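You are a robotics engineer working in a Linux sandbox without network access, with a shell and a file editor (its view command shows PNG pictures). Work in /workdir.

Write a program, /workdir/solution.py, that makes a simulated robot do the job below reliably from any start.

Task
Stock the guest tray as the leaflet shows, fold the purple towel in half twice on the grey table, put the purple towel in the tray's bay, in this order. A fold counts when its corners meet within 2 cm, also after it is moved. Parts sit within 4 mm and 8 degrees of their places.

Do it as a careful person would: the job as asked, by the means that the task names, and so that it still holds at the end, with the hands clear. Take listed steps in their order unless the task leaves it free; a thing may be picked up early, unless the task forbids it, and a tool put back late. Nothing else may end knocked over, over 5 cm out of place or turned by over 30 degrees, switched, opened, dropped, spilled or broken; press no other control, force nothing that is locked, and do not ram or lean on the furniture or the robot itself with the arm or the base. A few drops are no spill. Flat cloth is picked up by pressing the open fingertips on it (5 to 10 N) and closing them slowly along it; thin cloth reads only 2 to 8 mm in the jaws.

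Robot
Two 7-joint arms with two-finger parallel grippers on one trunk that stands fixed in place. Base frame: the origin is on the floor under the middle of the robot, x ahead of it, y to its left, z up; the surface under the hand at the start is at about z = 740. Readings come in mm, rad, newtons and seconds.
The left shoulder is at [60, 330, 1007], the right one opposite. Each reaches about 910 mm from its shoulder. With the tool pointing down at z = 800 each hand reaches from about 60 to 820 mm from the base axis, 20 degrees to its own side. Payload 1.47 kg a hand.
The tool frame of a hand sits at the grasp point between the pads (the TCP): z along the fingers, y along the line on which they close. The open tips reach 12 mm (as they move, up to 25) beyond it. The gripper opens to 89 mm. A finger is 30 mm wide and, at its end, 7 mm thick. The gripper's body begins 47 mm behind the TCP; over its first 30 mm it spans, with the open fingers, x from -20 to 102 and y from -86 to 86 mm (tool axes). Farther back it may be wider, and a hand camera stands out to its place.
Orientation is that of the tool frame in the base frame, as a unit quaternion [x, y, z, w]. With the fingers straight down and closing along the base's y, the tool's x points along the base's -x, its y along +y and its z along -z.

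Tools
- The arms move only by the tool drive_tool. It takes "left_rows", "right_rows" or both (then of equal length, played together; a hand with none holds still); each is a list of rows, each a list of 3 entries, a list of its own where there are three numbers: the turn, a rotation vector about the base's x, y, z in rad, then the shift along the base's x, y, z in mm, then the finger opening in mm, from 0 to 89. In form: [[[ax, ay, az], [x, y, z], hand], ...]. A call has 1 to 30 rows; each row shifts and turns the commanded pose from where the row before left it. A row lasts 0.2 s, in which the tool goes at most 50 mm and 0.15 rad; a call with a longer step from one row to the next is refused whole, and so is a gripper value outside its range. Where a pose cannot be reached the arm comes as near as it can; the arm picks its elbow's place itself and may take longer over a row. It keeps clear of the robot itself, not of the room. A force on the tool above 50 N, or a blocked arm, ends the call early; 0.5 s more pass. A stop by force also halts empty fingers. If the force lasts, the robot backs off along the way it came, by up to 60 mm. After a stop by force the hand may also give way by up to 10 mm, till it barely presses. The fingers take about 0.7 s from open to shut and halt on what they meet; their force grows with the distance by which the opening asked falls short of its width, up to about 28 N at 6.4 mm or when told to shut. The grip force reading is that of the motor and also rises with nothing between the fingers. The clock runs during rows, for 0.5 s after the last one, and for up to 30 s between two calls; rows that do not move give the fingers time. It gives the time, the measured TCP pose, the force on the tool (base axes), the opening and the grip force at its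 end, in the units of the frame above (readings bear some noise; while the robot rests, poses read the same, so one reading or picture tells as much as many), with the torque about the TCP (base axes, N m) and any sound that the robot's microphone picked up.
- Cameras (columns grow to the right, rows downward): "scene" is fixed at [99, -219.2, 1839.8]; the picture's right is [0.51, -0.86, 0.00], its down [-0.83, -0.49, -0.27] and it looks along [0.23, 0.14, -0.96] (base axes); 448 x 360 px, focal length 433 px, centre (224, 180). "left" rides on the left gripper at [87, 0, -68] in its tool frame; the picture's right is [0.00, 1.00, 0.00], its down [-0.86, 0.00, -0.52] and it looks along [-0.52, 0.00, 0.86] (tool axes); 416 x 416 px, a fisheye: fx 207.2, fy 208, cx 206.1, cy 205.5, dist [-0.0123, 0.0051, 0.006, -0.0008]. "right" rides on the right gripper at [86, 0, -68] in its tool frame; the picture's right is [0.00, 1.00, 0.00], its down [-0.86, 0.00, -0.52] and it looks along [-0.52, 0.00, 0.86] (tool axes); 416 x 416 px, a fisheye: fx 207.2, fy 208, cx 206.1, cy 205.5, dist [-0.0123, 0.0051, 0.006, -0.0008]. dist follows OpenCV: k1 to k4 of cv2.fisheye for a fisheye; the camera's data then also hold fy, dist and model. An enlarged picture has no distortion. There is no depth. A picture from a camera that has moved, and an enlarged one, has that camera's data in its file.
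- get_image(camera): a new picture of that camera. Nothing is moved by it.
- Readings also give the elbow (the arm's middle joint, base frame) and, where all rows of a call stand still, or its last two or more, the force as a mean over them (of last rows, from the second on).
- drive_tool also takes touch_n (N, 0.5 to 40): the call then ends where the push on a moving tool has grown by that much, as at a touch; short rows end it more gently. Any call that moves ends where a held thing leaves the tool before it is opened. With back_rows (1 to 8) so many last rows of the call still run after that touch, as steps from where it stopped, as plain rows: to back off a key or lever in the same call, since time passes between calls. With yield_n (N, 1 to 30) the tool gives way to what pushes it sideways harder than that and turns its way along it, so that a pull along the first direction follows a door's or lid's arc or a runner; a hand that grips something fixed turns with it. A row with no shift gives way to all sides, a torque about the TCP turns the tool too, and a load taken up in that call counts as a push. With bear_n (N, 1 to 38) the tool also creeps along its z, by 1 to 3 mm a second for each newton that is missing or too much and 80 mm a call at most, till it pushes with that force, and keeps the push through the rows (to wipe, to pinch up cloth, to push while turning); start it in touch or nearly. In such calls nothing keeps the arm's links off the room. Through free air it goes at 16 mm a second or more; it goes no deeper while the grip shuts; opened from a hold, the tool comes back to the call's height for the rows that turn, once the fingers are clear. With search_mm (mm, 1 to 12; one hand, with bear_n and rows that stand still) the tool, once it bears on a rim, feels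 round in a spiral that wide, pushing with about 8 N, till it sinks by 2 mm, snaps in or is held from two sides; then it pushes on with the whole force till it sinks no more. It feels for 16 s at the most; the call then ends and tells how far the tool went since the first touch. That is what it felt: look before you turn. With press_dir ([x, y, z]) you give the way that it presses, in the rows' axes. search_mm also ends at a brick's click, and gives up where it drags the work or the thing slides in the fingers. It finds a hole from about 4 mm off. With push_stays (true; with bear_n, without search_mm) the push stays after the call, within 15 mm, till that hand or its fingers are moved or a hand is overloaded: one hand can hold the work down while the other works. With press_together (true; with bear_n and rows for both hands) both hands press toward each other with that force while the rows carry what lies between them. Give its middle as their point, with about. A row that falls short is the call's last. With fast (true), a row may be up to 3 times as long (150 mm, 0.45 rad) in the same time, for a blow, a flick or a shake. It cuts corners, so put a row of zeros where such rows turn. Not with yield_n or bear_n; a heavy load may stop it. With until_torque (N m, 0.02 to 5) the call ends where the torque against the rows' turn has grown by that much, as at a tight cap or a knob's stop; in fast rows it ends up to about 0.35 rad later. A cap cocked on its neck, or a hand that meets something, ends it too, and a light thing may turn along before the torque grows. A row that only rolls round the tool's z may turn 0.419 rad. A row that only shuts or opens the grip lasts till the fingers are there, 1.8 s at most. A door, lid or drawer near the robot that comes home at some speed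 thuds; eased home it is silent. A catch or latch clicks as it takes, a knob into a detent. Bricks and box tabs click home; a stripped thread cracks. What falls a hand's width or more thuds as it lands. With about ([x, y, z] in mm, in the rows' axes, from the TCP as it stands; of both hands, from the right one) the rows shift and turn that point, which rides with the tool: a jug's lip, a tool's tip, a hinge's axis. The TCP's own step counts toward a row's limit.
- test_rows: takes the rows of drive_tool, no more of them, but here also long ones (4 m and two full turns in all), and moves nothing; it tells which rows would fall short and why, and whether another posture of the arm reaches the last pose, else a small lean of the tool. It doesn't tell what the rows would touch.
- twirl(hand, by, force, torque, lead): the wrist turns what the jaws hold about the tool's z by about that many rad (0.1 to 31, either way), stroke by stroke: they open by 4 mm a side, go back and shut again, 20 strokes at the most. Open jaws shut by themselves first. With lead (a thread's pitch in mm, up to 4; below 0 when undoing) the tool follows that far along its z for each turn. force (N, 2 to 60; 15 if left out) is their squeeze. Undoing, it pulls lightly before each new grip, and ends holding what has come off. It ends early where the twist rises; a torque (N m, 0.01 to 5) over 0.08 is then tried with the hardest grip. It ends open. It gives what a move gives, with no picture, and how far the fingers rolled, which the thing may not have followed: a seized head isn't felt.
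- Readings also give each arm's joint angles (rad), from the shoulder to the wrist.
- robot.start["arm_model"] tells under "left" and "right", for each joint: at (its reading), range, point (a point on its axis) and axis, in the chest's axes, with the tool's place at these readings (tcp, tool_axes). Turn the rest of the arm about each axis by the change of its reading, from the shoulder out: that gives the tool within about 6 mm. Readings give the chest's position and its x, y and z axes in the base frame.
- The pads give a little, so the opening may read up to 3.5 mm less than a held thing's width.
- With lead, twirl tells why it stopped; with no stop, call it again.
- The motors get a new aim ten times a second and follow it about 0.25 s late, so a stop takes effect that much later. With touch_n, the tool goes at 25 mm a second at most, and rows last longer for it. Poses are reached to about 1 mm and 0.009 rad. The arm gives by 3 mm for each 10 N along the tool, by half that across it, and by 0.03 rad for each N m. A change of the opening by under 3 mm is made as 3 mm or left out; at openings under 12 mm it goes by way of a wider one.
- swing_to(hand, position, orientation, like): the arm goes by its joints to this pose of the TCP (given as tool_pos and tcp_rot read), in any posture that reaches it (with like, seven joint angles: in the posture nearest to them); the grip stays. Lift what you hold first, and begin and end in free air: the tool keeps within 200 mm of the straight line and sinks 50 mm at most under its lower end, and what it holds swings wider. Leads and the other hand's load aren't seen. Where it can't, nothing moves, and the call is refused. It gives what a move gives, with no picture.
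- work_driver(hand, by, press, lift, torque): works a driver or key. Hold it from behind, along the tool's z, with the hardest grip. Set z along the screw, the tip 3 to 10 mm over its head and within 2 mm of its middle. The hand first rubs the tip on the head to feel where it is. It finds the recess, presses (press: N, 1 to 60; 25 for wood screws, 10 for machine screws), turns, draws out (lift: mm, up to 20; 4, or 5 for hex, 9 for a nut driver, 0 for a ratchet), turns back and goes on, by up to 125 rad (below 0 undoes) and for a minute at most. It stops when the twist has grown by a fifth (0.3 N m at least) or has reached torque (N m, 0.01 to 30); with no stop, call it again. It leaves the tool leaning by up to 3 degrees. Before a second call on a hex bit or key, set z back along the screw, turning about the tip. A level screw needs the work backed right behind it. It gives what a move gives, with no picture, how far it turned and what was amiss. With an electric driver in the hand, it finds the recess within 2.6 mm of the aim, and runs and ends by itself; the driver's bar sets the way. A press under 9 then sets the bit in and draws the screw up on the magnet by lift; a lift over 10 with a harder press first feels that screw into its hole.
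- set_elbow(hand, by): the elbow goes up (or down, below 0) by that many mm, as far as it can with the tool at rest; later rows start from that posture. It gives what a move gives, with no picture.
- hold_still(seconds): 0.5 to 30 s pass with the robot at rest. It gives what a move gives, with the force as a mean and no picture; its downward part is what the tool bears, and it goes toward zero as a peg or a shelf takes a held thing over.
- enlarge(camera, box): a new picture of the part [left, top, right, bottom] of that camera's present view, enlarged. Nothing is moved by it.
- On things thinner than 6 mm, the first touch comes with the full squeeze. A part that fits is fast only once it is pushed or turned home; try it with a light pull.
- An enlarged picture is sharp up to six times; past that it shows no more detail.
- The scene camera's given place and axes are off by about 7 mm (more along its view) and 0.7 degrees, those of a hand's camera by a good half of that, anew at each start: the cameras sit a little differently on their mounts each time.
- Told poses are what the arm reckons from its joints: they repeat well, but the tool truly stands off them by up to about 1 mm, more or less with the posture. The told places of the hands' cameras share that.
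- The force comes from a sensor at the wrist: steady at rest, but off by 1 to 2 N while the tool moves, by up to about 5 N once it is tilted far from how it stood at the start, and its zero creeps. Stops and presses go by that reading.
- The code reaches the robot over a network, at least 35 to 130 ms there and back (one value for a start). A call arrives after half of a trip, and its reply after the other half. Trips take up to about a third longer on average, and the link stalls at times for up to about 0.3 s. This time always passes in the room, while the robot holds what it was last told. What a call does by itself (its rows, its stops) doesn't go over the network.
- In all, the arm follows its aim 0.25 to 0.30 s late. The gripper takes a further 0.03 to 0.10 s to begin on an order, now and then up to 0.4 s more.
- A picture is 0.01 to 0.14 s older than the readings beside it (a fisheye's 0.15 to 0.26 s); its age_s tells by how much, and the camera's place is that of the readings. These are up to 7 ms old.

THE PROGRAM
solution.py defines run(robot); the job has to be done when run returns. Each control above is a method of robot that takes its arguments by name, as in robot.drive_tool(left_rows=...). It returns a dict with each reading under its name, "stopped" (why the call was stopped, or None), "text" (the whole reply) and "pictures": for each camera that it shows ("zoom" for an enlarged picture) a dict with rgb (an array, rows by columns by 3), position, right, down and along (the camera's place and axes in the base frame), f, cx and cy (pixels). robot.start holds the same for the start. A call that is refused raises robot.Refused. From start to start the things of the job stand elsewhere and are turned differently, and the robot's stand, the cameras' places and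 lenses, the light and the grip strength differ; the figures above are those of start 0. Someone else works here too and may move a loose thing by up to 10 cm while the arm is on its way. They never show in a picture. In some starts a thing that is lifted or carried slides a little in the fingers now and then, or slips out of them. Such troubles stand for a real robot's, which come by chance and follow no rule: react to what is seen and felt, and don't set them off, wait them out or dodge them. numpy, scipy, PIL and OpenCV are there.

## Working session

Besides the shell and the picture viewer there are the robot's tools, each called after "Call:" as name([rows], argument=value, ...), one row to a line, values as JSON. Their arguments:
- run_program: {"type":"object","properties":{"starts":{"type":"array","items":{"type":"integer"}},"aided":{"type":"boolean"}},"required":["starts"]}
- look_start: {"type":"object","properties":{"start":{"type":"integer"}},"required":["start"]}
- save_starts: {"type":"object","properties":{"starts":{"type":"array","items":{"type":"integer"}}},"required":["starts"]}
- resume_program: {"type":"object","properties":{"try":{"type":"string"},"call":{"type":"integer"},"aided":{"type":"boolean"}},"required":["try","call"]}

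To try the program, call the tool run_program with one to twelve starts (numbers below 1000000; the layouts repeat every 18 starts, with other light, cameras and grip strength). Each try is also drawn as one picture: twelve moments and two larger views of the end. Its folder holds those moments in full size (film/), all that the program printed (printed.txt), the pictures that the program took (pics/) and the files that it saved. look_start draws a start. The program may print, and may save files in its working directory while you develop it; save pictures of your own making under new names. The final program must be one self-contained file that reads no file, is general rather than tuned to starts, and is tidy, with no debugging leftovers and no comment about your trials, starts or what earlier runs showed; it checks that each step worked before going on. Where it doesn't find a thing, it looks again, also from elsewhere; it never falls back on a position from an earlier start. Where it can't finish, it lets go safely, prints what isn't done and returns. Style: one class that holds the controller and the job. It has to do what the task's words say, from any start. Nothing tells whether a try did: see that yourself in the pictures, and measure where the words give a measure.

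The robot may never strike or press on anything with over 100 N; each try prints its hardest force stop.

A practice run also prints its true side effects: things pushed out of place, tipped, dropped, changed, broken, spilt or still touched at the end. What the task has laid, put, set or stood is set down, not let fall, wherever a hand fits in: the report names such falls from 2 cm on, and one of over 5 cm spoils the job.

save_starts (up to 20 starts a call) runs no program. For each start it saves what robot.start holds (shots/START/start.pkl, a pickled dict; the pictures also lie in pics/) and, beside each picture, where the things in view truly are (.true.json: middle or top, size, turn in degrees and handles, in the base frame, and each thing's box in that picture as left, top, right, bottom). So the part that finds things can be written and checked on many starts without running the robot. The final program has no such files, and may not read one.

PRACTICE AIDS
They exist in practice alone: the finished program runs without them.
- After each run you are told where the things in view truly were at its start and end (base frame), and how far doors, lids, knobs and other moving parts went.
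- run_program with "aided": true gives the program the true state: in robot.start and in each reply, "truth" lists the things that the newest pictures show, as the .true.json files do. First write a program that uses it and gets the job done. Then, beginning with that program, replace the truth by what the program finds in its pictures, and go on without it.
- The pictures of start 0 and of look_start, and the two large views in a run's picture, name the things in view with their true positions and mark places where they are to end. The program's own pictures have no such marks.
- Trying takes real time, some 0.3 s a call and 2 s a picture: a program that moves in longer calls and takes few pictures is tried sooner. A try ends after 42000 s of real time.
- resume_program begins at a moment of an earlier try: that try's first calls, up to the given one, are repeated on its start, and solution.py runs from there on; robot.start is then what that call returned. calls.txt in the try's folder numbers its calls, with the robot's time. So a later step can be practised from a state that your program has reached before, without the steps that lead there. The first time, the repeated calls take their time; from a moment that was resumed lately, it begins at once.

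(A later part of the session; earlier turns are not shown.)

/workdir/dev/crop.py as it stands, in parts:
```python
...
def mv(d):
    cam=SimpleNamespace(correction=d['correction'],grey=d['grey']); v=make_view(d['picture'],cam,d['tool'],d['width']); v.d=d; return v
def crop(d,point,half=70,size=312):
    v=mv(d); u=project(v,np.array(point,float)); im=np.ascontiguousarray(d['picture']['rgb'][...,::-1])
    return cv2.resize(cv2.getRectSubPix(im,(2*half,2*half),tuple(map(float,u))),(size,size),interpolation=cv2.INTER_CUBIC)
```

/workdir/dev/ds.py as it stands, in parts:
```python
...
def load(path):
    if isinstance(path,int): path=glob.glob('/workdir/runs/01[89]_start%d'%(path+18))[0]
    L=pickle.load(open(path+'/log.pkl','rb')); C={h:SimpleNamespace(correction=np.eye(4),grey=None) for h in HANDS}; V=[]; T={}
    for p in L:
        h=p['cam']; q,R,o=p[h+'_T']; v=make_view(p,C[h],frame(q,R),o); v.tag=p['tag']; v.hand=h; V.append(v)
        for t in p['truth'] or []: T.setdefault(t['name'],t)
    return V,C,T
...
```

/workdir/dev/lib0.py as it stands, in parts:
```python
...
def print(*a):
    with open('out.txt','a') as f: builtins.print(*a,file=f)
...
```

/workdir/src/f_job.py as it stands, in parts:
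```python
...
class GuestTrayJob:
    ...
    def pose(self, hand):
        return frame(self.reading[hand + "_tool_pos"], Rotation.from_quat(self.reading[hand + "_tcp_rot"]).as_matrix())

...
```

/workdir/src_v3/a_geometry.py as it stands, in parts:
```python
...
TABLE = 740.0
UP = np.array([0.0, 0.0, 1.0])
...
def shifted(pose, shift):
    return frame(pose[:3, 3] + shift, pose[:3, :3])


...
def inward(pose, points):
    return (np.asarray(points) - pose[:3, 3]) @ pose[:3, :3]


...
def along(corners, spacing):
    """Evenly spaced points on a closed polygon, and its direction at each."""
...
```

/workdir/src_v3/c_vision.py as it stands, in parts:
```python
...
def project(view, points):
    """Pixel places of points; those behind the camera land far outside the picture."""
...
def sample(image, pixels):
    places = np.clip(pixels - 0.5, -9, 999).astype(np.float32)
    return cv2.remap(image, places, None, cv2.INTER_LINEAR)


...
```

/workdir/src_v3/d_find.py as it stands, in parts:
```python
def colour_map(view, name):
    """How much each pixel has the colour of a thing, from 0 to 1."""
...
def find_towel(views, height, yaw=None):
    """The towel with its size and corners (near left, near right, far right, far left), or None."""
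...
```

```bash
cd /workdir && for s in 17 35 12 53 71 14 89 3 107 125 10 13; do echo "== $s"; grep -E "SPREAD|TROUBLE|chosen|stop:|compare|lay w" runs/026_start$s/out.txt | sed -e 's/ *pic[0-9]* towel.*size/ size/' | awk '!s[$0]++' | cut -c1-210 | tail -n +3 | head -24; done
```

```text
== 17
 size [172.8 130.1] c0 err [4.6 9.6]   0,  0, 3   3,  6, 8   3,  9,13   5, -1,27 top 36 SPREAD 11 at [286.  35.] 1deg
    chosen (-1, 0.55) [-4.6 -4.4 -1.6 -1.4]
    compare [[-6.0, 0.0]]
    lay w15 tips -161 -70 139 | -157-101  61 |-174 -94  65 |-183 -98  68 |-197 -87  91 | mid [-155.  -41.  109.]
    lay w15 tips -162 -70  81 | -164-100   3 |-177 -94   7 |-186 -99  10 |-200 -87  33 | mid [-156.  -36.   55.]
    lay w15 tips -126 -70  71 | -163 -99   4 |-168 -95   9 |-173 -97  13 |-173 -88  35 | mid [-136.  -35.   51.]
    lay w15 tips  -97 -70  54 | -157-102  28 |-156 -98  34 |-160-102  40 |-152 -90  48 | mid [-112.  -33.   46.]
    lay w15 tips  -71 -70  34 | -136 -99  10 |-135 -96  16 |-139-100  28 |-129 -90  35 | mid [-91. -32.  33.]
    lay w15 tips  -56 -70  24 | -127 -97  10 |-127 -94  16 |-131 -97  21 |-112 -88  39 | mid [-79. -33.  29.]
 size [138.6 158.4] c0 err [-35.4 148.1]   0,  0,10   2,  0,16   0,  2,21   9,-10,32 top 59 SPREAD 16 at [ 343. -576.] 94deg BAY mid [-76. -31.  26.] c0 [-130. -103.   10.] turn -2
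== 35
 size [171.5 130.3] c0 err [ 4.  10.3]   0,  0, 3   2,  7, 8   4,  7,14   7, -1,28 top 35 SPREAD 11 at [282.  36.] 0deg
    chosen (-1, 0.55) [-4.5 -4.4 -1.5 -1.4]
    compare [[-12.0, 2.0]]
    lay w15 tips -162 -69 139 | -159-103  70 |-171 -96  63 |-182 -99  72 |-196 -86  89 | mid [-151.  -36.  107.]
    lay w15 tips -162 -69  81 | -170-101  10 |-180 -94   5 |-185 -97  14 |-198 -86  32 | mid [-150.  -30.   55.]
    lay w15 tips -127 -70  71 | -158 -97   7 |-168 -91   4 |-171 -95  12 |-175 -84  32 | mid [-132.  -28.   50.]
    lay w15 tips  -97 -69  54 | -148-100  30 |-157 -96  35 |-157-101  41 |-152 -88  52 | mid [-111.  -26.   44.]
    lay w15 tips  -71 -70  34 | -127 -98  10 |-135 -96  17 |-136 -99  23 |-131 -87  34 | mid [-90. -26.  32.]
    lay w15 tips  -57 -70  23 | -121 -96  10 |-129 -93  15 |-130 -96  20 |-117 -86  36 | mid [-81. -26.  28.]
 size [144.4 162.8] c0 err [-59.  137.2]   0,  0,10   2,  6,15  -1,  7,20   9, -4,33 top 57 SPREAD 16 at [ 346. -573.] 97deg BAY mid [-78. -24.  25.] c0 [-125. -100.   10.] turn 1
 size [133.2 155.1] c0 err [-43.1 115.9]   0,  0,10   2,  6,15  -1,  7,20   9, -4,33 top 57 SPREAD 16 at [ 346. -573.] 97deg BAY mid [-78. -24.  25.] c0 [-125. -100.   10.] turn 1
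    chosen (-1, 0.55) [-5.3 -4.9 -2.3 -1.9]
    compare [[-2.0, 1.0]]
    lay w9 tips -161 -49 139 |  -58 -53  12 |-159 -76 127 |-162 -76 141 |-160 -59 166 | mid [-156.  -22.   64.]
    lay w9 tips -161 -50  81 |  -62 -54  15 |-160 -77  69 |-163 -76  84 |-161 -60 108 | mid [-161.  -16.   34.]
    lay w9 tips -127 -51  71 |  -62 -53  16 |-125 -78  59 |-128 -77  74 |-125 -61  98 | mid [-150.  -16.   33.]
    lay w9 tips  -97 -50  54 |  -61 -52  19 | -96 -77  43 | -98 -76  57 | -96 -60  82 | mid [-139.  -17.   32.]
    lay w8 tips  -72 -49  34 |  -42 -50  12 | -69 -76  22 | -73 -75  37 | -71 -59  61 | mid [-120.  -20.   30.]
    lay w8 tips  -56 -51  24 |  -31 -55  12 | -55 -78  13 | -58 -77  28 | -56 -60  52 | mid [-107.  -21.   29.]
 size [178.8 144.1] c0 err [-192.4   59. ]   0,  0,13   3, 14,10   4, 23,18  -1, 12,42 top 53 SPREAD 24 at [ 436. -514.] 192deg BAY mid [-106.  -21.   30.] c0 [-30. -51.  13.] turn 96
 size [186.2 111.4] c0 err [-175.5   61. ]   0,  0,13   3, 14,10   4, 23,18  -1, 12,42 top 53 SPREAD 24 at [ 436. -514.] 192deg BAY mid [-106.  -21.   30.] c0 [-30. -51.  13.] turn 96
    chosen (-1, 0.55) [-5.2 -4.8 -2.2 -1.8]
    compare [[-26.0, 2.0]]
  !! TROUBLE RuntimeError('the towel has moved')
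== 12
 size [172.9 128.8] c0 err [ 1.5 11.5]   0,  0, 3   3, 10, 7   1,  8,13   6,  0,28 top 35 SPREAD 11 at [232.  63.] 1deg
    chosen (-1, 0.55) [-4.8 -1.8  inf  inf]
    compare [[-11.0, -2.0]]
    lay w14 tips -161 -70 139 | -159 -97  66 |-167 -90  62 |-179 -98  74 |-197 -85  93 | mid [-154.  -32.  111.]
    lay w14 tips -162 -70  81 | -163 -96   8 |-170 -87   4 |-181 -96  16 |-198 -83  36 | mid [-153.  -28.   57.]
    lay w14 tips -127 -70  71 | -159 -97   8 |-167 -89   6 |-169 -95  15 |-173 -84  36 | mid [-134.  -26.   51.]
    lay w14 tips  -97 -70  54 | -144-101  30 |-154 -94  35 |-153-101  41 |-152 -86  52 | mid [-109.  -27.   45.]
    lay w14 tips  -72 -69  34 | -128 -97  10 |-136 -90  15 |-134 -97  20 |-129 -86  31 | mid [-89. -26.  33.]
    lay w14 tips  -56 -70  23 | -119 -96  11 |-126 -89  15 |-123 -97  21 |-108 -84  40 | mid [-77. -29.  28.]
 size [174.6 135.2] c0 err [3.3 7.7]   0,  0,10   5,  7,15  -1,  4,20   8, -5,31 top 57 SPREAD 14 at [ 297. -280.] 6deg BAY mid [-74. -28.  26.] c0 [-121. -101.   10.] turn 1
== 53
 size [171.4 129.7] c0 err [ 5.3 12.5]   0,  0, 3   1,  8, 8   5, 14,15  13,  5,24 top 33 SPREAD 15 at [283.  35.] -1deg
    chosen (-1, 0.55) [-4.8 -4.3 -1.8 -1.3]
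    compare [[-11.0, 0.0]]
    lay w13 tips -161 -36 139 | -179 -62  57 |-186 -56  65 |-196 -53  67 |-199 -35  85 | mid [-136.  -12.  106.]
    lay w13 tips -162 -36  81 | -193 -43   3 |-198 -43   9 |-204 -41  11 |-206 -29  31 | mid [-133.  -10.   55.]
    lay w13 tips -126 -53  72 | -177 -56   3 |-180 -59  11 |-187 -58  15 |-179 -51  30 | mid [-113.  -16.   48.]
    lay w13 tips  -97 -62  54 | -171 -72  24 |-169 -75  32 |-173 -77  39 |-161 -69  49 | mid [-98. -20.  39.]
    lay w13 tips  -72 -67  34 | -140 -86  28 |-136 -89  33 |-137 -92  42 |-130 -82  44 | mid [-83. -22.  30.]
    lay w13 tips  -56 -68  23 | -135 -90  10 |-133 -92  15 |-136 -94  23 |-120 -81  37 | mid [-74. -23.  25.]
 size [127.8 154.9] c0 err [ -6.  148.5]   0,  0,10  -1, -2,16  -4,  0,21   7,-11,31 top 53 SPREAD 17 at [ 334. -564.] 88deg BAY mid [-71. -24.  24.] c0 [-137.  -90.   10.] turn -8
== 71
 size [172.5 130.5] c0 err [ 1.9 11.5]   0,  0, 3   3,  7, 7   4, 11,15   3, -1,26 top 38 SPREAD 13 at [284.  37.] 0deg
    chosen (-1, 0.55) [-4.9 -4.3 -1.9 -1.3]
    compare [[-5.0, 0.0]]
    lay w15 tips -162 -37 138 | -177 -65  67 |-181 -55  67 |-189 -53  68 |-207 -28  97 | mid [-140.  -17.  107.]
    lay w15 tips -161 -37  81 | -192 -49  12 |-194 -41  12 |-201 -40  13 |-205 -31  39 | mid [-133.  -13.   56.]
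    lay w15 tips -127 -53  71 | -169 -61   9 |-174 -56  11 |-181 -57  13 |-176 -56  35 | mid [-112.  -19.   49.]
    lay w15 tips  -96 -63  54 | -158 -75  29 |-163 -70  34 |-168 -75  41 |-156 -72  48 | mid [-95. -24.  40.]
    lay w15 tips  -72 -67  34 | -132 -86  10 |-138 -83  16 |-141 -88  29 |-131 -84  32 | mid [-80. -26.  30.]
    lay w15 tips  -57 -68  23 | -121 -88  10 |-126 -86  15 |-129 -92  21 |-113 -87  35 | mid [-71. -28.  27.]
 size [129.3 151.6] c0 err [-15.6 144.2]   0,  0,10   2,  5,15  -4,  6,21  -1, -5,32 top 59 SPREAD 12 at [ 349. -566.] 90deg BAY mid [-68. -29.  26.] c0 [-123.  -93.   10.] turn -6
== 14
 size [169.2 131.8] c0 err [-0.1  5.5]   0,  0, 3   0,  3, 9   2,  5,15   3, -7,27 top 37 SPREAD 13 at [236.  85.] -0deg
    chosen (-1, 0.55) [-4.3 -3.1 -1.3 -0.1]
    compare [[-8.0, 1.0]]
    lay w15 tips -162 -34 139 | -178 -74  60 |-186 -61  66 |-196 -53  73 |-206 -38  97 | mid [-141.  -10.  106.]
    lay w15 tips -161 -35  81 | -188 -64   4 |-197 -50   8 |-202 -47  15 |-206 -37  40 | mid [-138.  -10.   55.]
    lay w15 tips -127 -52  71 | -174 -73   3 |-177 -65   7 |-178 -62  12 |-175 -60  33 | mid [-118.  -18.   48.]
    lay w15 tips  -96 -62  54 | -162 -89  27 |-162 -83  33 |-163 -81  39 |-153 -77  49 | mid [-100.  -23.   42.]
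    lay w15 tips  -72 -65  34 | -135 -98  10 |-137 -93  16 |-138 -93  27 |-129 -87  33 | mid [-83. -26.  31.]
    lay w15 tips  -57 -66  24 | -124-103  10 |-125 -98  16 |-127 -96  23 |-113 -90  35 | mid [-76. -28.  28.]
 size [167.4 126.6] c0 err [8.4 1.7]   0,  0,10   4,  2,16   5,  2,21  10,-10,33 top 64 SPREAD 15 at [ 355. -195.] -14deg BAY mid [-72. -29.  26.] c0 [-127. -108.   10.] turn -1
== 89
 size [171.6 130.3] c0 err [ 3.5 12.6]   0,  0, 3   0,  9, 8   4, 12,15   5,  1,27 top 34 SPREAD 13 at [285.  36.] -1deg
    chosen (-1, 0.55) [-4.6 -4.2 -1.6 -1.2]
    compare [[-8.0, -0.0]]
    lay w14 tips -137 -58 139 | -152 -90  31 |-156 -81  60 |-163 -78  67 |-172 -67  87 | mid [-119.  -33.  100.]
    lay w14 tips -136 -59  85 | -162 -88  26 |-152 -83  33 |-173 -71  22 |-194 -59  51 | mid [-113.  -29.   57.]
    lay w14 tips -115 -62  67 | -155 -89  29 |-145 -82  34 |-184 -68  30 |-179 -65  62 | mid [-103.  -27.   45.]
    lay w14 tips  -92 -65  47 | -150 -87  36 |-138 -80  34 |-165 -76  52 |-144 -73  71 | mid [-91. -26.  35.]
    lay w14 tips  -72 -66  33 | -146 -87  34 |-135 -80  31 |-138 -89  49 |-122 -84  56 | mid [-80. -26.  30.]
    lay w14 tips  -56 -69  23 | -138 -91  25 |-126 -84  22 |-129 -93  40 |-110 -88  48 | mid [-71. -28.  26.]
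 size [126.5 162.3] c0 err [ 10.2 157. ]   0,  0,20   9, -9,18  -1, -3,33   3,-19,45 top 53 SPREAD 20 at [ 334. -565.] 87deg BAY mid [-69. -27.  25.] c0 [-138.  -92.   20.] turn -9
== 3
 size [174.2 129.6] c0 err [ 5.4 11.8]   0,  0, 3   5, 11, 8   3,  0,15   7, -3,28 top 37 SPREAD 15 at [229. 100.] 1deg
    chosen (1, 0.55) [-4.5 -1.5  inf  inf]
    compare [[13.0, 5.0]]
    lay w14 tips -136 -60 138 | -147 -95  67 |-156 -92  68 |-176 -86  95 |-183 -68 112 | mid [-123.  -33.  103.]
    lay w14 tips -137 -60  85 | -157 -94  16 |-167 -86  15 |-179 -84  43 |-185 -69  60 | mid [-123.  -34.   57.]
    lay w14 tips -115 -64  68 | -161 -95  14 |-174 -85  16 |-165 -88  31 |-164 -77  48 | mid [-111.  -34.   48.]
    lay w14 tips  -92 -66  47 | -148-101  30 |-158 -93  36 |-144 -96  41 |-140 -85  49 | mid [-97. -34.  39.]
    lay w14 tips  -72 -68  32 | -130-103  10 |-136 -98  23 |-125-100  23 |-122 -88  32 | mid [-80. -35.  32.]
    lay w14 tips  -57 -70  24 | -118-106  10 |-126-100  15 |-110-103  22 |-106 -90  33 | mid [-70. -37.  29.]
 size [140.9 138.2] c0 err [-67.2 154. ]   0,  0,10   3,  9,15   1, -4,22  13, -3,30 top 67 SPREAD 16 at [ 451. -554.] 152deg BAY mid [-68. -38.  30.] c0 [-115. -113.   10.] turn 1
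== 107
 size [171.1 128.8] c0 err [ 6.  12.2]   0,  0, 3   1,  9, 8   6, 15,13  10,  5,24 top 31 SPREAD 17 at [282.  35.] -2deg
    chosen (-1, 0.55) [-1.3 -0.4 -0.2  0.7]
    compare [[-19.0, -1.0]]
  !! TROUBLE RuntimeError('the towel has moved')
 size [161.  168.4] c0 err [17.1 25.9]   0,  0, 3   1,  9, 8   6, 15,13  10,  5,24 top 31 SPREAD 17 at [282.  35.] -2deg
 size [172.1 130.1] c0 err [ 4.9 12. ]   0,  0, 3   1,  9, 8   6, 15,13  10,  5,24 top 31 SPREAD 17 at [282.  35.] -2deg
    compare [[-20.0, -0.0]]
 size [163.1 166.9] c0 err [15.6 27.5]   0,  0, 3   1,  9, 8   6, 15,13  10,  5,24 top 31 SPREAD 17 at [282.  35.] -2deg
 size [172.4 129.6] c0 err [ 6.6 13.9]   0,  0, 3   1,  9, 8   6, 15,13  10,  5,24 top 31 SPREAD 17 at [282.  35.] -2deg
    chosen (-1, 0.55) [-1.2 -0.4 -0.2  0.7]
    compare [[-20.0, 0.0]]
 size [163.3 166.4] c0 err [16.9 26.9]   0,  0, 3   1,  9, 8   6, 15,13  10,  5,24 top 31 SPREAD 17 at [282.  35.] -2deg
 size [170.8 130.1] c0 err [ 5.7 12.9]   0,  0, 3   1,  9, 8   6, 15,13  10,  5,24 top 31 SPREAD 17 at [282.  35.] -2deg
  !! TROUBLE RuntimeError('the towel is not stowed: the towel has moved')
== 125
 size [170.8 131.6] c0 err [-1.4  5.3]   0,  0, 3   1,  6, 8   3,  7,14   0, -8,27 top 35 SPREAD 16 at [283.  34.] 2deg
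    chosen (-1, 0.55) [-1.3 -0.3 -0.2  0.8]
    compare [[-5.0, -1.0]]
    lay w15 tips   12  64 139 |   14 101  55 |  30  94  63 |  45  98  75 |  59  88 104 | mid [  9.  36. 103.]
    lay w15 tips   12  64  91 |   21  99  10 |  30  93  27 |  50  96  29 |  62  88  59 | mid [ 4. 33. 60.]
    lay w15 tips   -8  63  71 |   25 101  10 |  26  94  15 |  54  93  28 |  44  87  42 | mid [-8. 30. 46.]
    lay w15 tips  -30  64  48 |   27 102  10 |  27  95  17 |  38  95  31 |  24  89  31 | mid [-21.  27.  34.]
    lay w15 tips  -65  64  23 |   10 100  10 |   9  92  16 |  12  90  21 |  -6  85  34 | mid [-45.  25.  25.]
 size [127.5 154.2] c0 err [-119.5  -18.2]   0,  0,10   6,  0,16   8,  1,22  12,-14,32 top 53 SPREAD 20 at [ 460. -356.] -86deg BAY mid [-47.  25.  24.] c0 [ 12. 104.  10.] turn -2
== 10
 size [171.2 130.8] c0 err [ 6.6 15.6]   0,  0, 3   5, 12, 7   3,  7,16  10,  4,30 top 38 SPREAD 13 at [232.  21.] -0deg
    chosen (-1, 0.55) [-4.  -1.5  inf  inf]
    compare [[-11.0, 1.0]]
    lay w17 tips   12  64 138 |   21 111  70 |  36  98  64 |  39 101  81 |  49  86  93 | mid [  5.  37. 100.]
    lay w17 tips   12  64  92 |   20 110  23 |  25  96  22 |  35 102  34 |  53  86  48 | mid [ 2. 34. 59.]
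    lay w17 tips   -8  64  71 |   15 108  10 |  25  94  16 |  40  98  31 |  48  84  43 | mid [-9. 32. 46.]
    lay w17 tips  -31  64  47 |   18 107  10 |  28  97  21 |  26 103  25 |  28  89  36 | mid [-19.  29.  35.]
    lay w17 tips  -65  63  24 |   -1 107  10 |   9  96  18 |   1 100  23 |  -6  87  39 | mid [-40.  27.  27.]
 size [153.4 126. ] c0 err [12.5  8.9]   0,  0,10   9,  9,16   3, -1,22  12, -2,36 top 62 SPREAD 14 at [ 312. -412.] -10deg BAY mid [-43.  28.  27.] c0 [ -2. 108.  10.] turn 6
== 13
 size [173.  130.3] c0 err [ 1.7 11.5]   0,  0, 3   4,  7, 8   4, 11,13   7,  0,27 top 37 SPREAD 13 at [228. 111.] 0deg
    chosen (-1, 0.55) [-4.4 -1.9  inf  inf]
    compare [[-13.0, 1.0]]
    lay w14 tips   11  65 138 |   18 100  39 |  30  88  61 |  34  94  70 |  49  86  92 | mid [ 2. 36. 96.]
    lay w14 tips   12  65  91 |   21  95  10 |  17  88  16 |  43  90  28 |  60  86  51 | mid [-4. 31. 57.]
    lay w14 tips   -7  64  71 |   21  95  10 |  16  89  16 |  55  87  28 |  46  83  38 | mid [-15.  27.  44.]
    lay w14 tips  -30  65  47 |   23  96  10 |  19  91  16 |  43  89  28 |  29  85  34 | mid [-25.  25.  34.]
    lay w14 tips  -65  65  23 |   11  92  10 |   4  89  21 |  12  88  29 | -10  88  46 | mid [-45.  25.  27.]
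 size [147.3 126.7] c0 err [1.6 3. ]   0,  0,10   4, -5,16   0,  1,20   2,-13,33 top 54 SPREAD 16 at [ 300. -322.] 6deg BAY mid [-46.  25.  26.] c0 [11. 98. 10.] turn -1
```

```bash
cd /workdir && cat dev/crop.py mont.py; python3 - <<'E'
import sys; sys.path.insert(0,'/workdir/dev')
import pickle,numpy as np
from PIL import Image
def views(run):
    f=open('/workdir/runs/%s/views.pkl'%run,'rb'); V=[]
    while True:
        try: V.append(pickle.load(f))
        except EOFError: return V
rows=[]
for s in (17,12,71,14):
    V=views('026_start%d'%s); rows.append(np.hstack([np.asarray(v['picture']['rgb'])[20:340,48:368] for v in V[-4:]]))
Image.fromarray(np.vstack(rows)).save('v/a.png')
E
```

```text
exec(open('/workdir/dev/ds.py').read())
def views(run):
    f=open(run+'/views.pkl','rb'); out=[]
    while True:
        try: out.append(pickle.load(f))
        except EOFError: return out
def mv(d):
    cam=SimpleNamespace(correction=d['correction'],grey=d['grey']); v=make_view(d['picture'],cam,d['tool'],d['width']); v.d=d; return v
def crop(d,point,half=70,size=312):
    v=mv(d); u=project(v,np.array(point,float)); im=np.ascontiguousarray(d['picture']['rgb'][...,::-1])
    return cv2.resize(cv2.getRectSubPix(im,(2*half,2*half),tuple(map(float,u))),(size,size),interpolation=cv2.INTER_CUBIC)
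import sys,cv2,numpy as np
def mont(files,out,cols,scale=1.0,labels=None):
    ims=[cv2.imread(f) if isinstance(f,str) else f for f in files]
    ims=[cv2.resize(i,None,fx=scale,fy=scale,interpolation=cv2.INTER_CUBIC if scale>1 else cv2.INTER_AREA) for i in ims]
    h=max(i.shape[0] for i in ims);w=max(i.shape[1] for i in ims)
    rows=(len(ims)+cols-1)//cols
    M=np.zeros((rows*h,cols*w,3),np.uint8)
    for k,i in enumerate(ims):
        r,c=divmod(k,cols);M[r*h:r*h+i.shape[0],c*w:c*w+i.shape[1]]=i
        if labels: cv2.putText(M,str(labels[k]),(c*w+4,r*h+16),0,0.5,(0,255,255),1)
    cv2.imwrite(out,M)
if __name__=='__main__':
    import os
    mont(sys.argv[4:],sys.argv[1],int(sys.argv[2]),float(sys.argv[3]),[os.path.basename(f)[:-4] for f in sys.argv[4:]])
```

View /workdir/v/a.png

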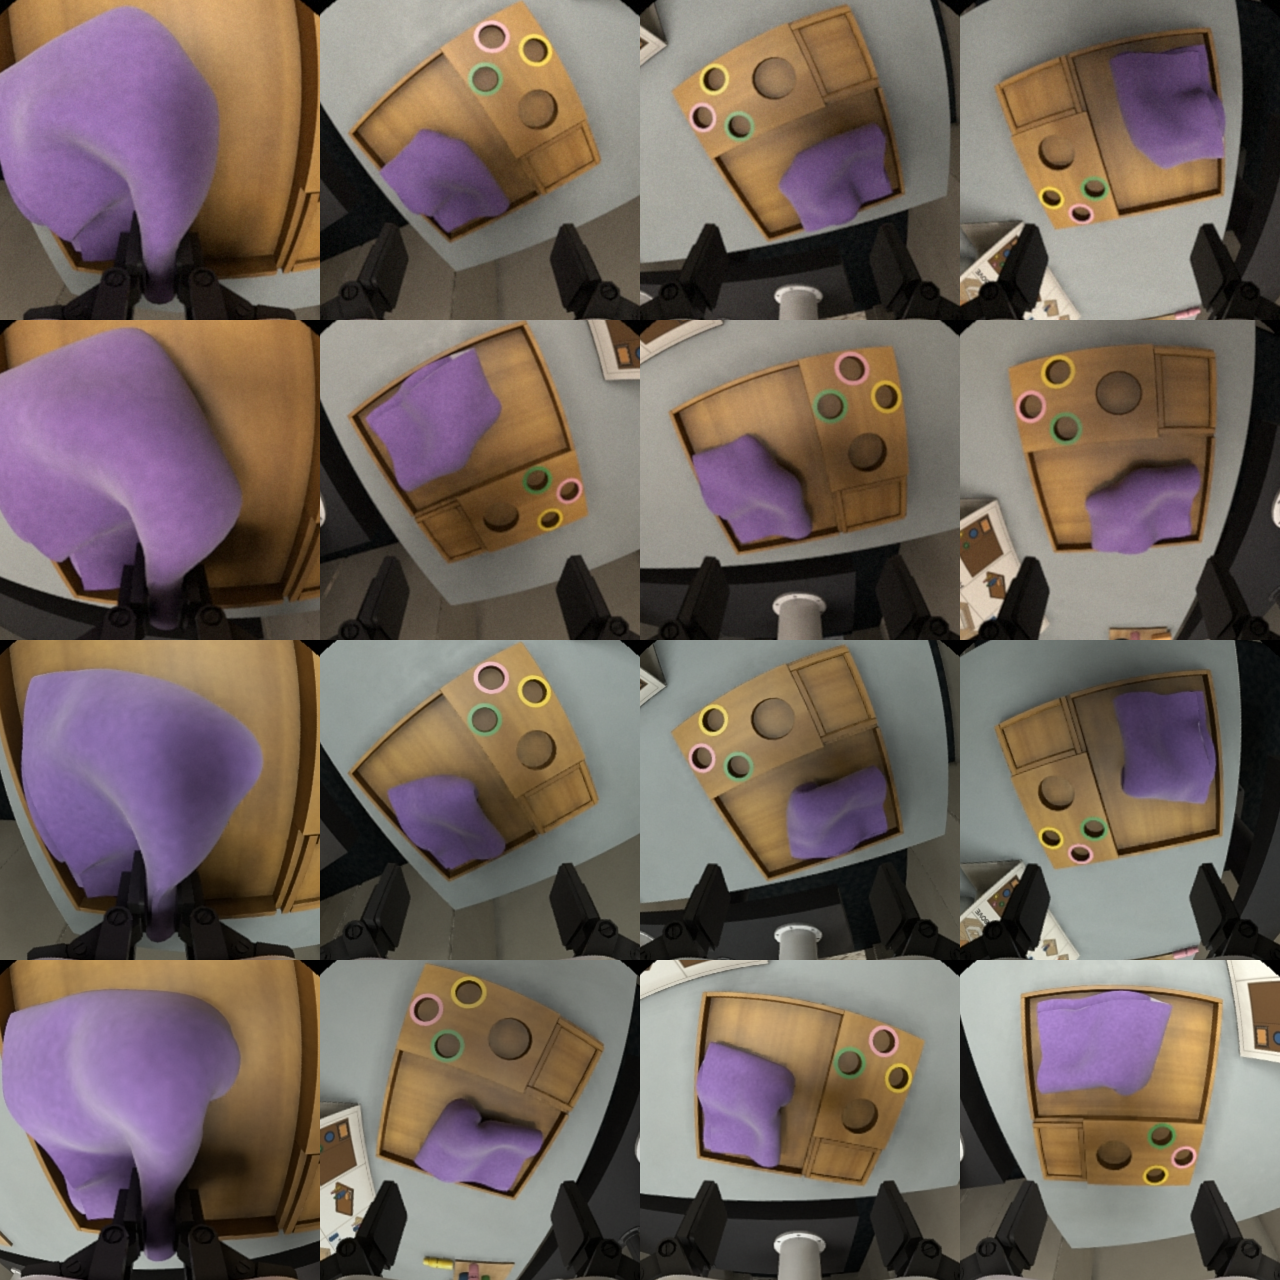

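```bash
cd /workdir && grep -h HALF runs/026_start*/out.txt | sed -e 's/.*HALF/HALF/' | uniq; grep -h "hold" runs/026_start*/out.txt | awk '{printf "%s ", $0} NR%6==0{print ""}' | sed 's/  */ /g; s/hold//g' | cut -c1-220; cat shots/17/pics/*scene*.true.json | python3 -c "
import json,sys
T=json.load(sys.stdin); T=T['things'] if isinstance(T,dict) else T
for t in T:
    if 'towel' in t['name'] or 'bay' in t['name']: print(t)"; python3 - <<'E'
import pickle
f=open('/workdir/runs/026_start71/views.pkl','rb'); V=[]
while True:
    try: V.append(pickle.load(f))
    except EOFError: break
print(V[-1]['truth']['purple towel']); print(len(V))
E
```

```text
HALF left [ 7. 13.  8.] right [-6. 14. 15.] top 19
HALF left [ 2. 10.  9.] right [-7. 11.  9.] top 18
HALF left [ 4. 11.  9.] right [-7. 13. 10.] top 19
HALF left [ 1.  7. 10.] right [-6.  9. 10.] top 17
HALF left [6. 9. 9.] right [-6. 12.  9.] top 17
HALF left [ 1.  5. 11.] right [-4.  9. 11.] top 16
HALF left [4. 7. 9.] right [-5.  9.  9.] top 16
HALF left [ 6. 12.  9.] right [-6. 15. 11.] top 18
HALF left [ 3.  9. 10.] right [-8. 11. 11.] top 18
HALF left [ 2.  8. 10.] right [-9. 10. 10.] top 19
HALF left [4. 8. 9.] right [-5. 10.  9.] top 15
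HALF left [ 2.  8. 10.] right [-7. 11.  9.] top 18
  [(4.7, 19.7, 768), (6.6, 3.7, 769)]  [(4.7, 21.0, 777), (7.0, 3.2, 777)]  [(9.0, 19.2, 772)]  [(7.4, 15.3, 790)]  [(18.3, 17.8, 775)]  [(16.8, 15.0, 1013)] 
  [(4.8, 21.7, 768), (6.9, 2.4, 768)]  [(4.8, 21.9, 777), (6.9, 3.3, 776)]  [(8.7, 21.8, 771)]  [(8.4, 22.1, 790)]  [(4.5, 24.9, 767), (4.5, 27.4, 768)]  [(4.5, 25.4, 777), (4.8, 28.2, 777)] 
  [(7.6, 18.2, 772)]  [(7.3, 16.7, 789)]  [(15.7, 26.3, 776)]  [(14.3, 23.8, 1011)]  [(4.3, 24.1, 768), (4.3, 28.2, 768)]  [(4.3, 24.5, 776), (4.3, 27.1, 777)] 
  [(9.4, 27.6, 773)]  [(7.9, 24.6, 789)]  [(16.9, 27.6, 775)]  [(14.8, 24.2, 1013)]  [(5.0, 21.6, 768), (5.0, 23.2, 768)]  [(5.0, 21.2, 778), (5.0, 22.8, 777)] 
  [(10.9, 27.9, 771)]  [(9.9, 26.8, 790)]  [(14.5, 26.6, 775)]  [(13.5, 24.8, 1013)]  [(4.4, 28.1, 768), (4.4, 28.0, 768)]  [(4.4, 27.8, 778), (4.4, 28.0, 777)] 
  [(12.4, 24.0, 771)]  [(11.6, 22.3, 790)]  [(16.4, 25.8, 776)]  [(15.2, 20.9, 1012)]  [(5.3, 15.4, 768), (4.8, 18.2, 768)]  [(5.3, 15.2, 778), (4.8, 18.0, 777)] 
  [(10.4, 20.4, 771)]  [(8.4, 15.2, 790)]  [(16.8, 20.6, 776)]  [(14.8, 18.2, 1012)]  [(4.5, 28.3, 768), (4.5, 28.0, 768)]  [(4.5, 28.1, 778), (4.5, 28.2, 778)] 
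  [(8.0, 28.2, 773)]  [(6.7, 25.4, 789)]  [(15.7, 26.8, 777)]  [(14.4, 24.0, 1014)]  [(5.2, 13.6, 768), (5.2, 14.2, 767)]  [(5.2, 14.1, 777), (5.2, 13.9, 778)] 
  [(9.2, 18.9, 772)]  [(7.6, 15.5, 789)]  [(17.3, 19.3, 775)]  [(15.1, 15.0, 1012)]  [(10.1, 19.3, 786)]  [(8.8, 16.7, 1012)] 
  [(4.8, 22.4, 768), (4.8, 27.8, 767)]  [(4.8, 23.0, 778), (4.8, 27.4, 778)]  [(8.8, 27.9, 770)]  [(8.4, 26.7, 790)]  [(14.0, 27.9, 774)]  [(13.2, 25.4, 1010)] 
  [(4.8, 15.1, 768), (4.8, 17.2, 768)]  [(4.8, 16.1, 776), (4.8, 17.5, 777)]  [(8.8, 23.4, 772)]  [(8.5, 23.7, 790)]  [(16.8, 21.8, 776)]  [(15.2, 18.7, 1011)] 
  [(4.7, 16.5, 767), (4.7, 19.3, 768)]  [(4.7, 17.2, 776), (4.7, 19.5, 777)]  [(11.7, 24.7, 770)]  [(10.9, 24.7, 790)]  [(14.8, 22.0, 775)]  [(13.7, 19.9, 1013)] 
{'name': 'purple towel', 'centre': [490.0, -85.0, 743.0], 'corners': [[318.0, -211.0, 743.0], [660.0, -202.0, 744.0], [661.0, 38.0, 748.0], [314.0, 37.0, 743.0]], 'top_z': 752.0, 'own_corners': [[314.0, 37.0, 743.0], [318.0, -211.0, 743.0], [660.0, -202.0, 744.0], [661.0, 38.0, 748.0]], 'lies_open': 1.0, 'box': [176, 88, 275, 211]}
{'name': "tray's bay", 'top': [406.0, -466.0, 747.0], 'size': [168.0, 236.0], 'yaw': 6.0}
{'name': 'purple towel', 'centre': [397.0, -497.0, 766.0], 'corners': [[450.0, -565.0, 772.0], [457.0, -456.0, 776.0], [340.0, -411.0, 754.0], [342.0, -570.0, 761.0]], 'top_z': 799.0, 'own_corners': [[349.0, -566.0, 750.0], [354.0, -568.0, 772.0], [342.0, -570.0, 761.0], [344.0, -563.0, 755.0]], 'lies_open': 0.21}
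35
```

View /workdir/runs/026_start71/film.png

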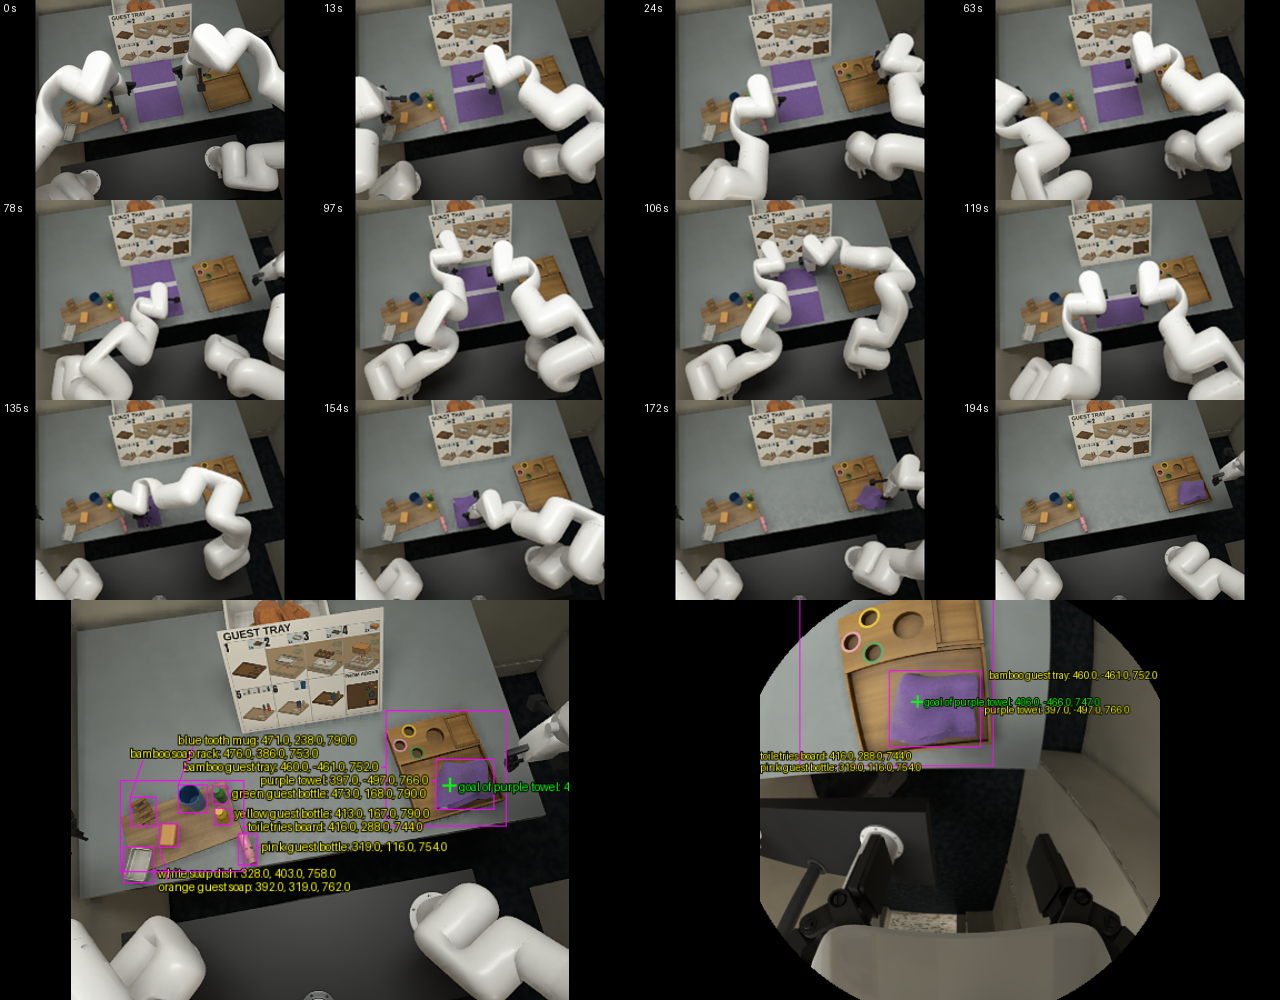

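```bash
cd /workdir && cat dev/ds.py | head -50; cat dev/t10.py dev/t11.py; sed -n 1,60p runs/026_start107/out.txt | cut -c1-150 | tail -42
```

```text
import pickle,glob,sys,os,time
sys.path.insert(0,'/workdir')
from mont import mont
for f in sorted(glob.glob('/workdir/src/[a-d]_*.py')): exec(compile(open(f).read(),f,'exec'))
np.set_printoptions(precision=2,suppress=True,linewidth=170)
def load(path):
    if isinstance(path,int): path=glob.glob('/workdir/runs/01[89]_start%d'%(path+18))[0]
    L=pickle.load(open(path+'/log.pkl','rb')); C={h:SimpleNamespace(correction=np.eye(4),grey=None) for h in HANDS}; V=[]; T={}
    for p in L:
        h=p['cam']; q,R,o=p[h+'_T']; v=make_view(p,C[h],frame(q,R),o); v.tag=p['tag']; v.hand=h; V.append(v)
        for t in p['truth'] or []: T.setdefault(t['name'],t)
    return V,C,T
def draw(v,things=(),s=1,others=(),col=(255,0,0)):
    im=np.clip(v.rgb*255,0,255).astype('u1'); im[v.room<0.5]//=2; im=cv2.resize(im,None,fx=s,fy=s,interpolation=cv2.INTER_CUBIC)
    for t in things:
        P,_=outline(t.shape,inward(t.pose,eye_pose(v)[:3,3])); P=outward(t.pose,P); P=P[in_sight(v,P,t,others)]
        for u in project(v,P)*s:
            if 0<=u[0]<im.shape[1]-1 and 0<=u[1]<im.shape[0]-1: im[int(u[1]),int(u[0])]=col
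    return im[...,::-1].copy()
def show(ims,cols,s=1,labels=None): mont(ims,'/workdir/v/a.png',cols,s,labels)
def measure(lines,S,reach=1.2,tags=None,names=None):
    """per loop: shift x,y,z and growth in x,y"""
    for k,line in enumerate(lines):
        A=[];B=[];Wt=[]; c=(line.max(0)+line.min(0))/2; h=np.ptp(line,axis=0)/2+1e-6
        for th,W in S:
            t=SimpleNamespace(shape=SimpleNamespace(**{**vars(th.shape),'lines':[line],'hulls':[]}),pose=th.pose)
            for v in W:
                if tags and v.tag not in tags: continue
                m=match_edges(v,t,(),reach)
                if m is None: continue
                P,g,o,w=m; P=(inward(th.pose,P)-c)/h; g=g@th.pose[:3,:3]; n=np.hypot(0.4,0.2*np.linalg.norm(g,axis=1))
                A.append(np.c_[g,g[:,:2]*P[:,:2]]/n[:,None]); B.append(o/n); Wt.append(w)
        A,B,Wt=map(np.concatenate,(A,B,Wt)); x=np.zeros(5)
        for i in range(12):
            w=Wt/(1+(A@x-B)**2); x=np.linalg.solve((A.T*w)@A+np.eye(5),(A.T*w)@B)
        print(k,'centre',c+x[:3],'size',2*(h[:2]+x[3:]),'was',c,2*h[:2],'support %.2f'%w.mean())
NAMES={'dish':'white soap dish','rack':'bamboo soap rack','soap':'orange guest soap','mug':'blue tooth mug','green':'green guest bottle','pink':'pink guest bottle','yellow':'yellow guest bottle'}
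def loadc(n):
    V,C,T=load(n)
    for h in HANDS: calibrate_on_fingers([v for v in V if v.hand==h and v.fisheye is not None])
    return V,C,T
exec(open('/workdir/dev/crop.py').read())
base=SHAPES['tray']
def shape(hull):
    return make_shape(base.blocks,halo=-1,lines=base.lines,hulls=[[rim(290,250,1),rim(290,250,24.5)]] if hull else ())
for r in ('021_start0','021_start6','022_start0','020_start2'):
    if not os.path.exists('runs/'+r+'/views.pkl'): continue
    V=views('runs/'+r)
    for k in range(13,len(V)):
        d=V[k]
        if d['picture'].get('model') and not V[k-1]['picture'].get('model') and d['hand']=='right' and np.allclose(d['tool'],V[k-1]['tool']):
            vs=[mv(V[k-1]),mv(d)]; P=d['things']['tray']; O=[make_thing(n,p) for n,p in d['things'].items()]; R=[]
            for hull in(0,1):
                SHAPES['tray']=shape(hull); R.append(refit('tray',P,vs,O))
            held=min(PARTS,key=lambda n:np.linalg.norm((d['things'][n]-d['tool'])[:3,3])); s=inward(P,d['things'][held][:3,3])
            t0=time.process_time(); f=find('tray',vs[1:],(P[:2,3],130),O); t0=time.process_time()-t0
            W=['%.2f'%refit('tray',P@frame((*sh,0)),vs,O).rating for sh in((14,0),(0,14),(-30,0),(0,-30),(0,60))]
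            print(r,k,held,'r %.2f %.2f'%(R[0].rating,R[1].rating),'seat diff',(outward(R[1].pose,s)-outward(R[0].pose,s))[:2],'find',None if f is None else (f.pose-R[1].pose)[:2,3],'%.1fs'%t0,W)
exec(open('/workdir/dev/crop.py').read())
base=SHAPES['tray']
def shape(hull):
    return make_shape(base.blocks,halo=-1,lines=base.lines,hulls=[[rim(290,250,1),rim(290,250,24.5)]] if hull else ())
for n in range(18):
    V,C,T=loadc(n); vs=[v for v in V if v.hand=='right' and v.fisheye is not None]; t=T['bamboo guest tray']; o=''
    for hull in(0,1):
        SHAPES['tray']=shape(hull); f=find('tray',vs,TRAY_ZONE,[])
        o+=' | r%.2f %s yaw %.1f'%(f.rating,f.pose[:2,3]-t['centre'][:2],np.degrees(wrap(heading(f.pose[:3,0])-np.radians(t['yaw'])))) if f else ' | none'
    print(n,len(vs),o)
   cam right [-4.5  1.  10.7] [5.8 0.4 0.2]
fold_towel  [t31 c23 cpu34]
 look_at_towel  [t31 c23 cpu34]
    pic14 towel [490.7 -85.1 740. ] yaw 1 r0.97 size [347.8 246.5] err [[3, -2], [1, 0], [4, 0], [1, -1]]
 arrange_towel  [t67 c27 cpu34]
 look_at_towel  [t84 c32 cpu34]
    pic16 towel [454.1 -84.4 740. ] yaw 0 r0.98 size [346.5 246.8] err [[2, -2], [0, 0], [3, 1], [-2, 0]]
 arrange_towel  [t95 c36 cpu35]
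 fold_near  [t95 c36 cpu35]
  pinch 35 0 1 [t95 c36 cpu35]
    compare [[-0.0, -2.0], [-2.0, 0.0]]
    hold [(4.8, 21.7, 768), (6.9, 2.4, 768)]
    hold [(4.8, 21.9, 777), (6.9, 3.3, 776)]
  release 47 7 [t116 c43 cpu35]
 look_at_towel  [t120 c45 cpu35]
    pic20 towel [353.9 -79.9 740. ] yaw -1 r0.97 size [142.1 251.2] c0 err [3.3 9.3] HALF left [ 2. 10.  9.] right [-7. 11.  9.] top 18
 fold_left  [t124 c49 cpu36]
  pinch 48 2 [t128 c50 cpu36]
    compare [[-2.0, -2.0]]
    hold [(8.7, 21.8, 771)]
    hold [(8.4, 22.1, 790)]
  release 68 14 [t142 c55 cpu36]
 look_at_towel  [t145 c57 cpu36]
    pic23 towel [369.2 -19.  740. ] yaw -2 r0.93 size [171.1 128.8] c0 err [ 6.  12.2]   0,  0, 3   1,  9, 8   6, 15,13  10,  5,24 top 31 SPREAD 17 at
stow_towel  [t153 c61 cpu36]
 carry_towel  [t153 c61 cpu36]
    chosen (-1, 0.55) [-1.3 -0.4 -0.2  0.7]
  pinch 64 4 [t157 c63 cpu36]
    compare [[-19.0, -1.0]]
  !! TROUBLE RuntimeError('the towel has moved')
 let_go right [t163 c66 cpu36]
 inspect  [t164 c67 cpu36]
    pic27 towel [376.7 -23.2 740. ] yaw -2 r0.85 size [161.  168.4] c0 err [17.1 25.9]   0,  0, 3   1,  9, 8   6, 15,13  10,  5,24 top 31 SPREAD 17 at
 fold_towel  [t176 c73 cpu36]
  look_at_towel  [t176 c73 cpu36]
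    pic29 towel [368.9 -18.3 740. ] yaw -0 r0.93 size [172.1 130.1] c0 err [ 4.9 12. ]   0,  0, 3   1,  9, 8   6, 15,13  10,  5,24 top 31 SPREAD 17 at
 carry_towel  [t185 c77 cpu37]
    chosen (-1, 0.55) [-1.3 -0.4 -0.2  0.7]
  pinch 64 4 [t189 c79 cpu37]
    compare [[-20.0, -0.0]]
  !! TROUBLE RuntimeError('the towel has moved')
 let_go right [t195 c82 cpu37]
```

```bash
cd /workdir && cat >> src/d_find.py <<'E'


def towel_misfit(towel, views, height):
    """How long a stretch shows ground just inside the towel's known border, or purple just outside it."""
    diagonals = np.sign(inward(towel.pose, towel.corners))[:, :2] @ towel.pose[:3, :2].T
    inner, outer = (along(towel.corners * [1, 1, 0] + margin * diagonals, 4)[0] + UP * TABLE for margin in (-12, 12))
    stretch = 0
    for view in views:
        bare, purple = view.room * (colour_map(view, "towel") < 0.3), view.room * (colour_map(view, "towel") > 0.7)
        stretch += 4 * sample(bare, project(view, inner + UP * height / 3)[None]).sum()
        stretch += 4 * sample(purple, project(view, outer + [[UP * 0], [UP * height]])).min(0).sum()
    return stretch
E
cat > dev/t12.py <<'E'
exec(open('/workdir/dev/crop.py').read())
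import re
for r in sorted(glob.glob('runs/026_start*'))+sorted(glob.glob('runs/025_start*')):
    V=views(r); n=None; done=set(); o=''
    for line in open(r+'/out.txt'):
        m=re.match(r' +pic(\d+) towel',line)
        if m: n=int(m[1])
        m=re.match(r' +pinch \d+ (?:0 )?(\d) ',line)
        if m and m[1] not in done:
            done.add(m[1]); L=int(m[1]); t=find_towel([mv(V[n-1]),mv(V[n])],{1:5,2:9,4:13}[L]); vs=[mv(V[n+1])]+([mv(V[n+2])] if L==1 else [])
            res=[]
            for sh in((0,0),(20,0),(-20,0),(0,20),(0,-20)):
                u=SimpleNamespace(pose=shifted(t.pose,[*sh,0]),corners=t.corners+[*sh,0]); res.append(towel_misfit(u,vs,{1:16,2:20,4:36}[L]))
            o+=' | %d: '%L+' '.join('%3d'%x for x in res)
    print(r[5:].ljust(13),o)
E
OMP_NUM_THREADS=1 python3 dev/t12.py
```

```text
026_start10    | 1:  61 140 262 333 345 | 2:   0 213 175 109  86 | 4:   0   0   0 132 142
026_start107   | 1:  60 160 198 309 305 | 2:   0 220 152 113  90 | 4:   0   0   0 120 147
026_start12    | 1:  89 230 206 276 321 | 2:   0 225 168 113 112 | 4:   5   0   6 105 130
026_start125   | 1:  71 137 236 350 333 | 2:   0 253 175  96  79 | 4:   0   0   0 132 160
026_start13    | 1:  64 151 224 319 337 | 2:   0 233 171 104  84 | 4:   0   0   0 128 124
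026_start14    | 1:  89 183 202 298 360 | 2:   0 243 180 105  69 | 4:   0   0   0 124 184
026_start17    | 1:  65 178 188 339 369 | 2:   0 259 176 111  72 | 4:   0   0   0 135 150
026_start3     | 1:  62 170 231 319 320 | 2:   0 229 176 111  81 | 4:  39  28 109  74 116
026_start35    | 1:  76 228 210 289 371 | 2:   0 221 160 109  79 | 4:   0   0   0 126 127
026_start53    | 1:  64 144 237 296 312 | 2:   0 255 179  93  72 | 4:   0   0   0 124 157
026_start71    | 1:  62 142 213 348 338 | 2:   0 254 180 102 109 | 4:   0   0   0 136 153
026_start89    | 1:  64 199 224 310 339 | 2:   0 228 175 110  56 | 4:   0   0   0 133 135
025_start1     | 1:  61 155 196 315 361 | 2:   0 224 188  40  67 | 4:   0   0   0 141 168
025_start10    | 1:  72 149 280 335 360 | 2:   0 220 176 104 108 | 4:   0   0   0 132 156
025_start11    | 1:  65 172 249 344 366 | 2:   0 228 168 125  73 | 4:   0   0   0 138 141
025_start12    | 1:  79 193 181 276 317 | 2:   0 229 168 117 100 | 4:  24  57  81  64 112
025_start13    | 1:  64 129 243 325 343 | 2:   0 249 173  98 108 | 4:   0   0   0 124 137
025_start14    | 1:  74 194 201 312 338 | 2:   0 242 176 101  93 | 4:   0 103 116  47  80
025_start15    | 1:  78 199 300 232 348 | 2:  31 253  95  85 120 | 4:  76 106 194 171 244
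025_start16    | 1:  71 204 199 298 326 | 2:   0 236 180 106 101 | 4:   0   0   0 150 121
025_start17    | 1:  65 170 192 344 369 | 2:   0 263 179 109  73 | 4:   0   0   0 136 160
025_start2     | 1:  61 176 209 312 318 | 2:   4 221 168 106 105 | 4:   0   0   0 132 155
025_start3     | 1:  59 178 239 328 326 | 2:   0 215 176 114  94 | 4:   0   0   0 135 148
025_start8     | 1:  63 158 211 338 322 | 2:   0 249 176  99  84 | 4:   0  81  98 141 177
```

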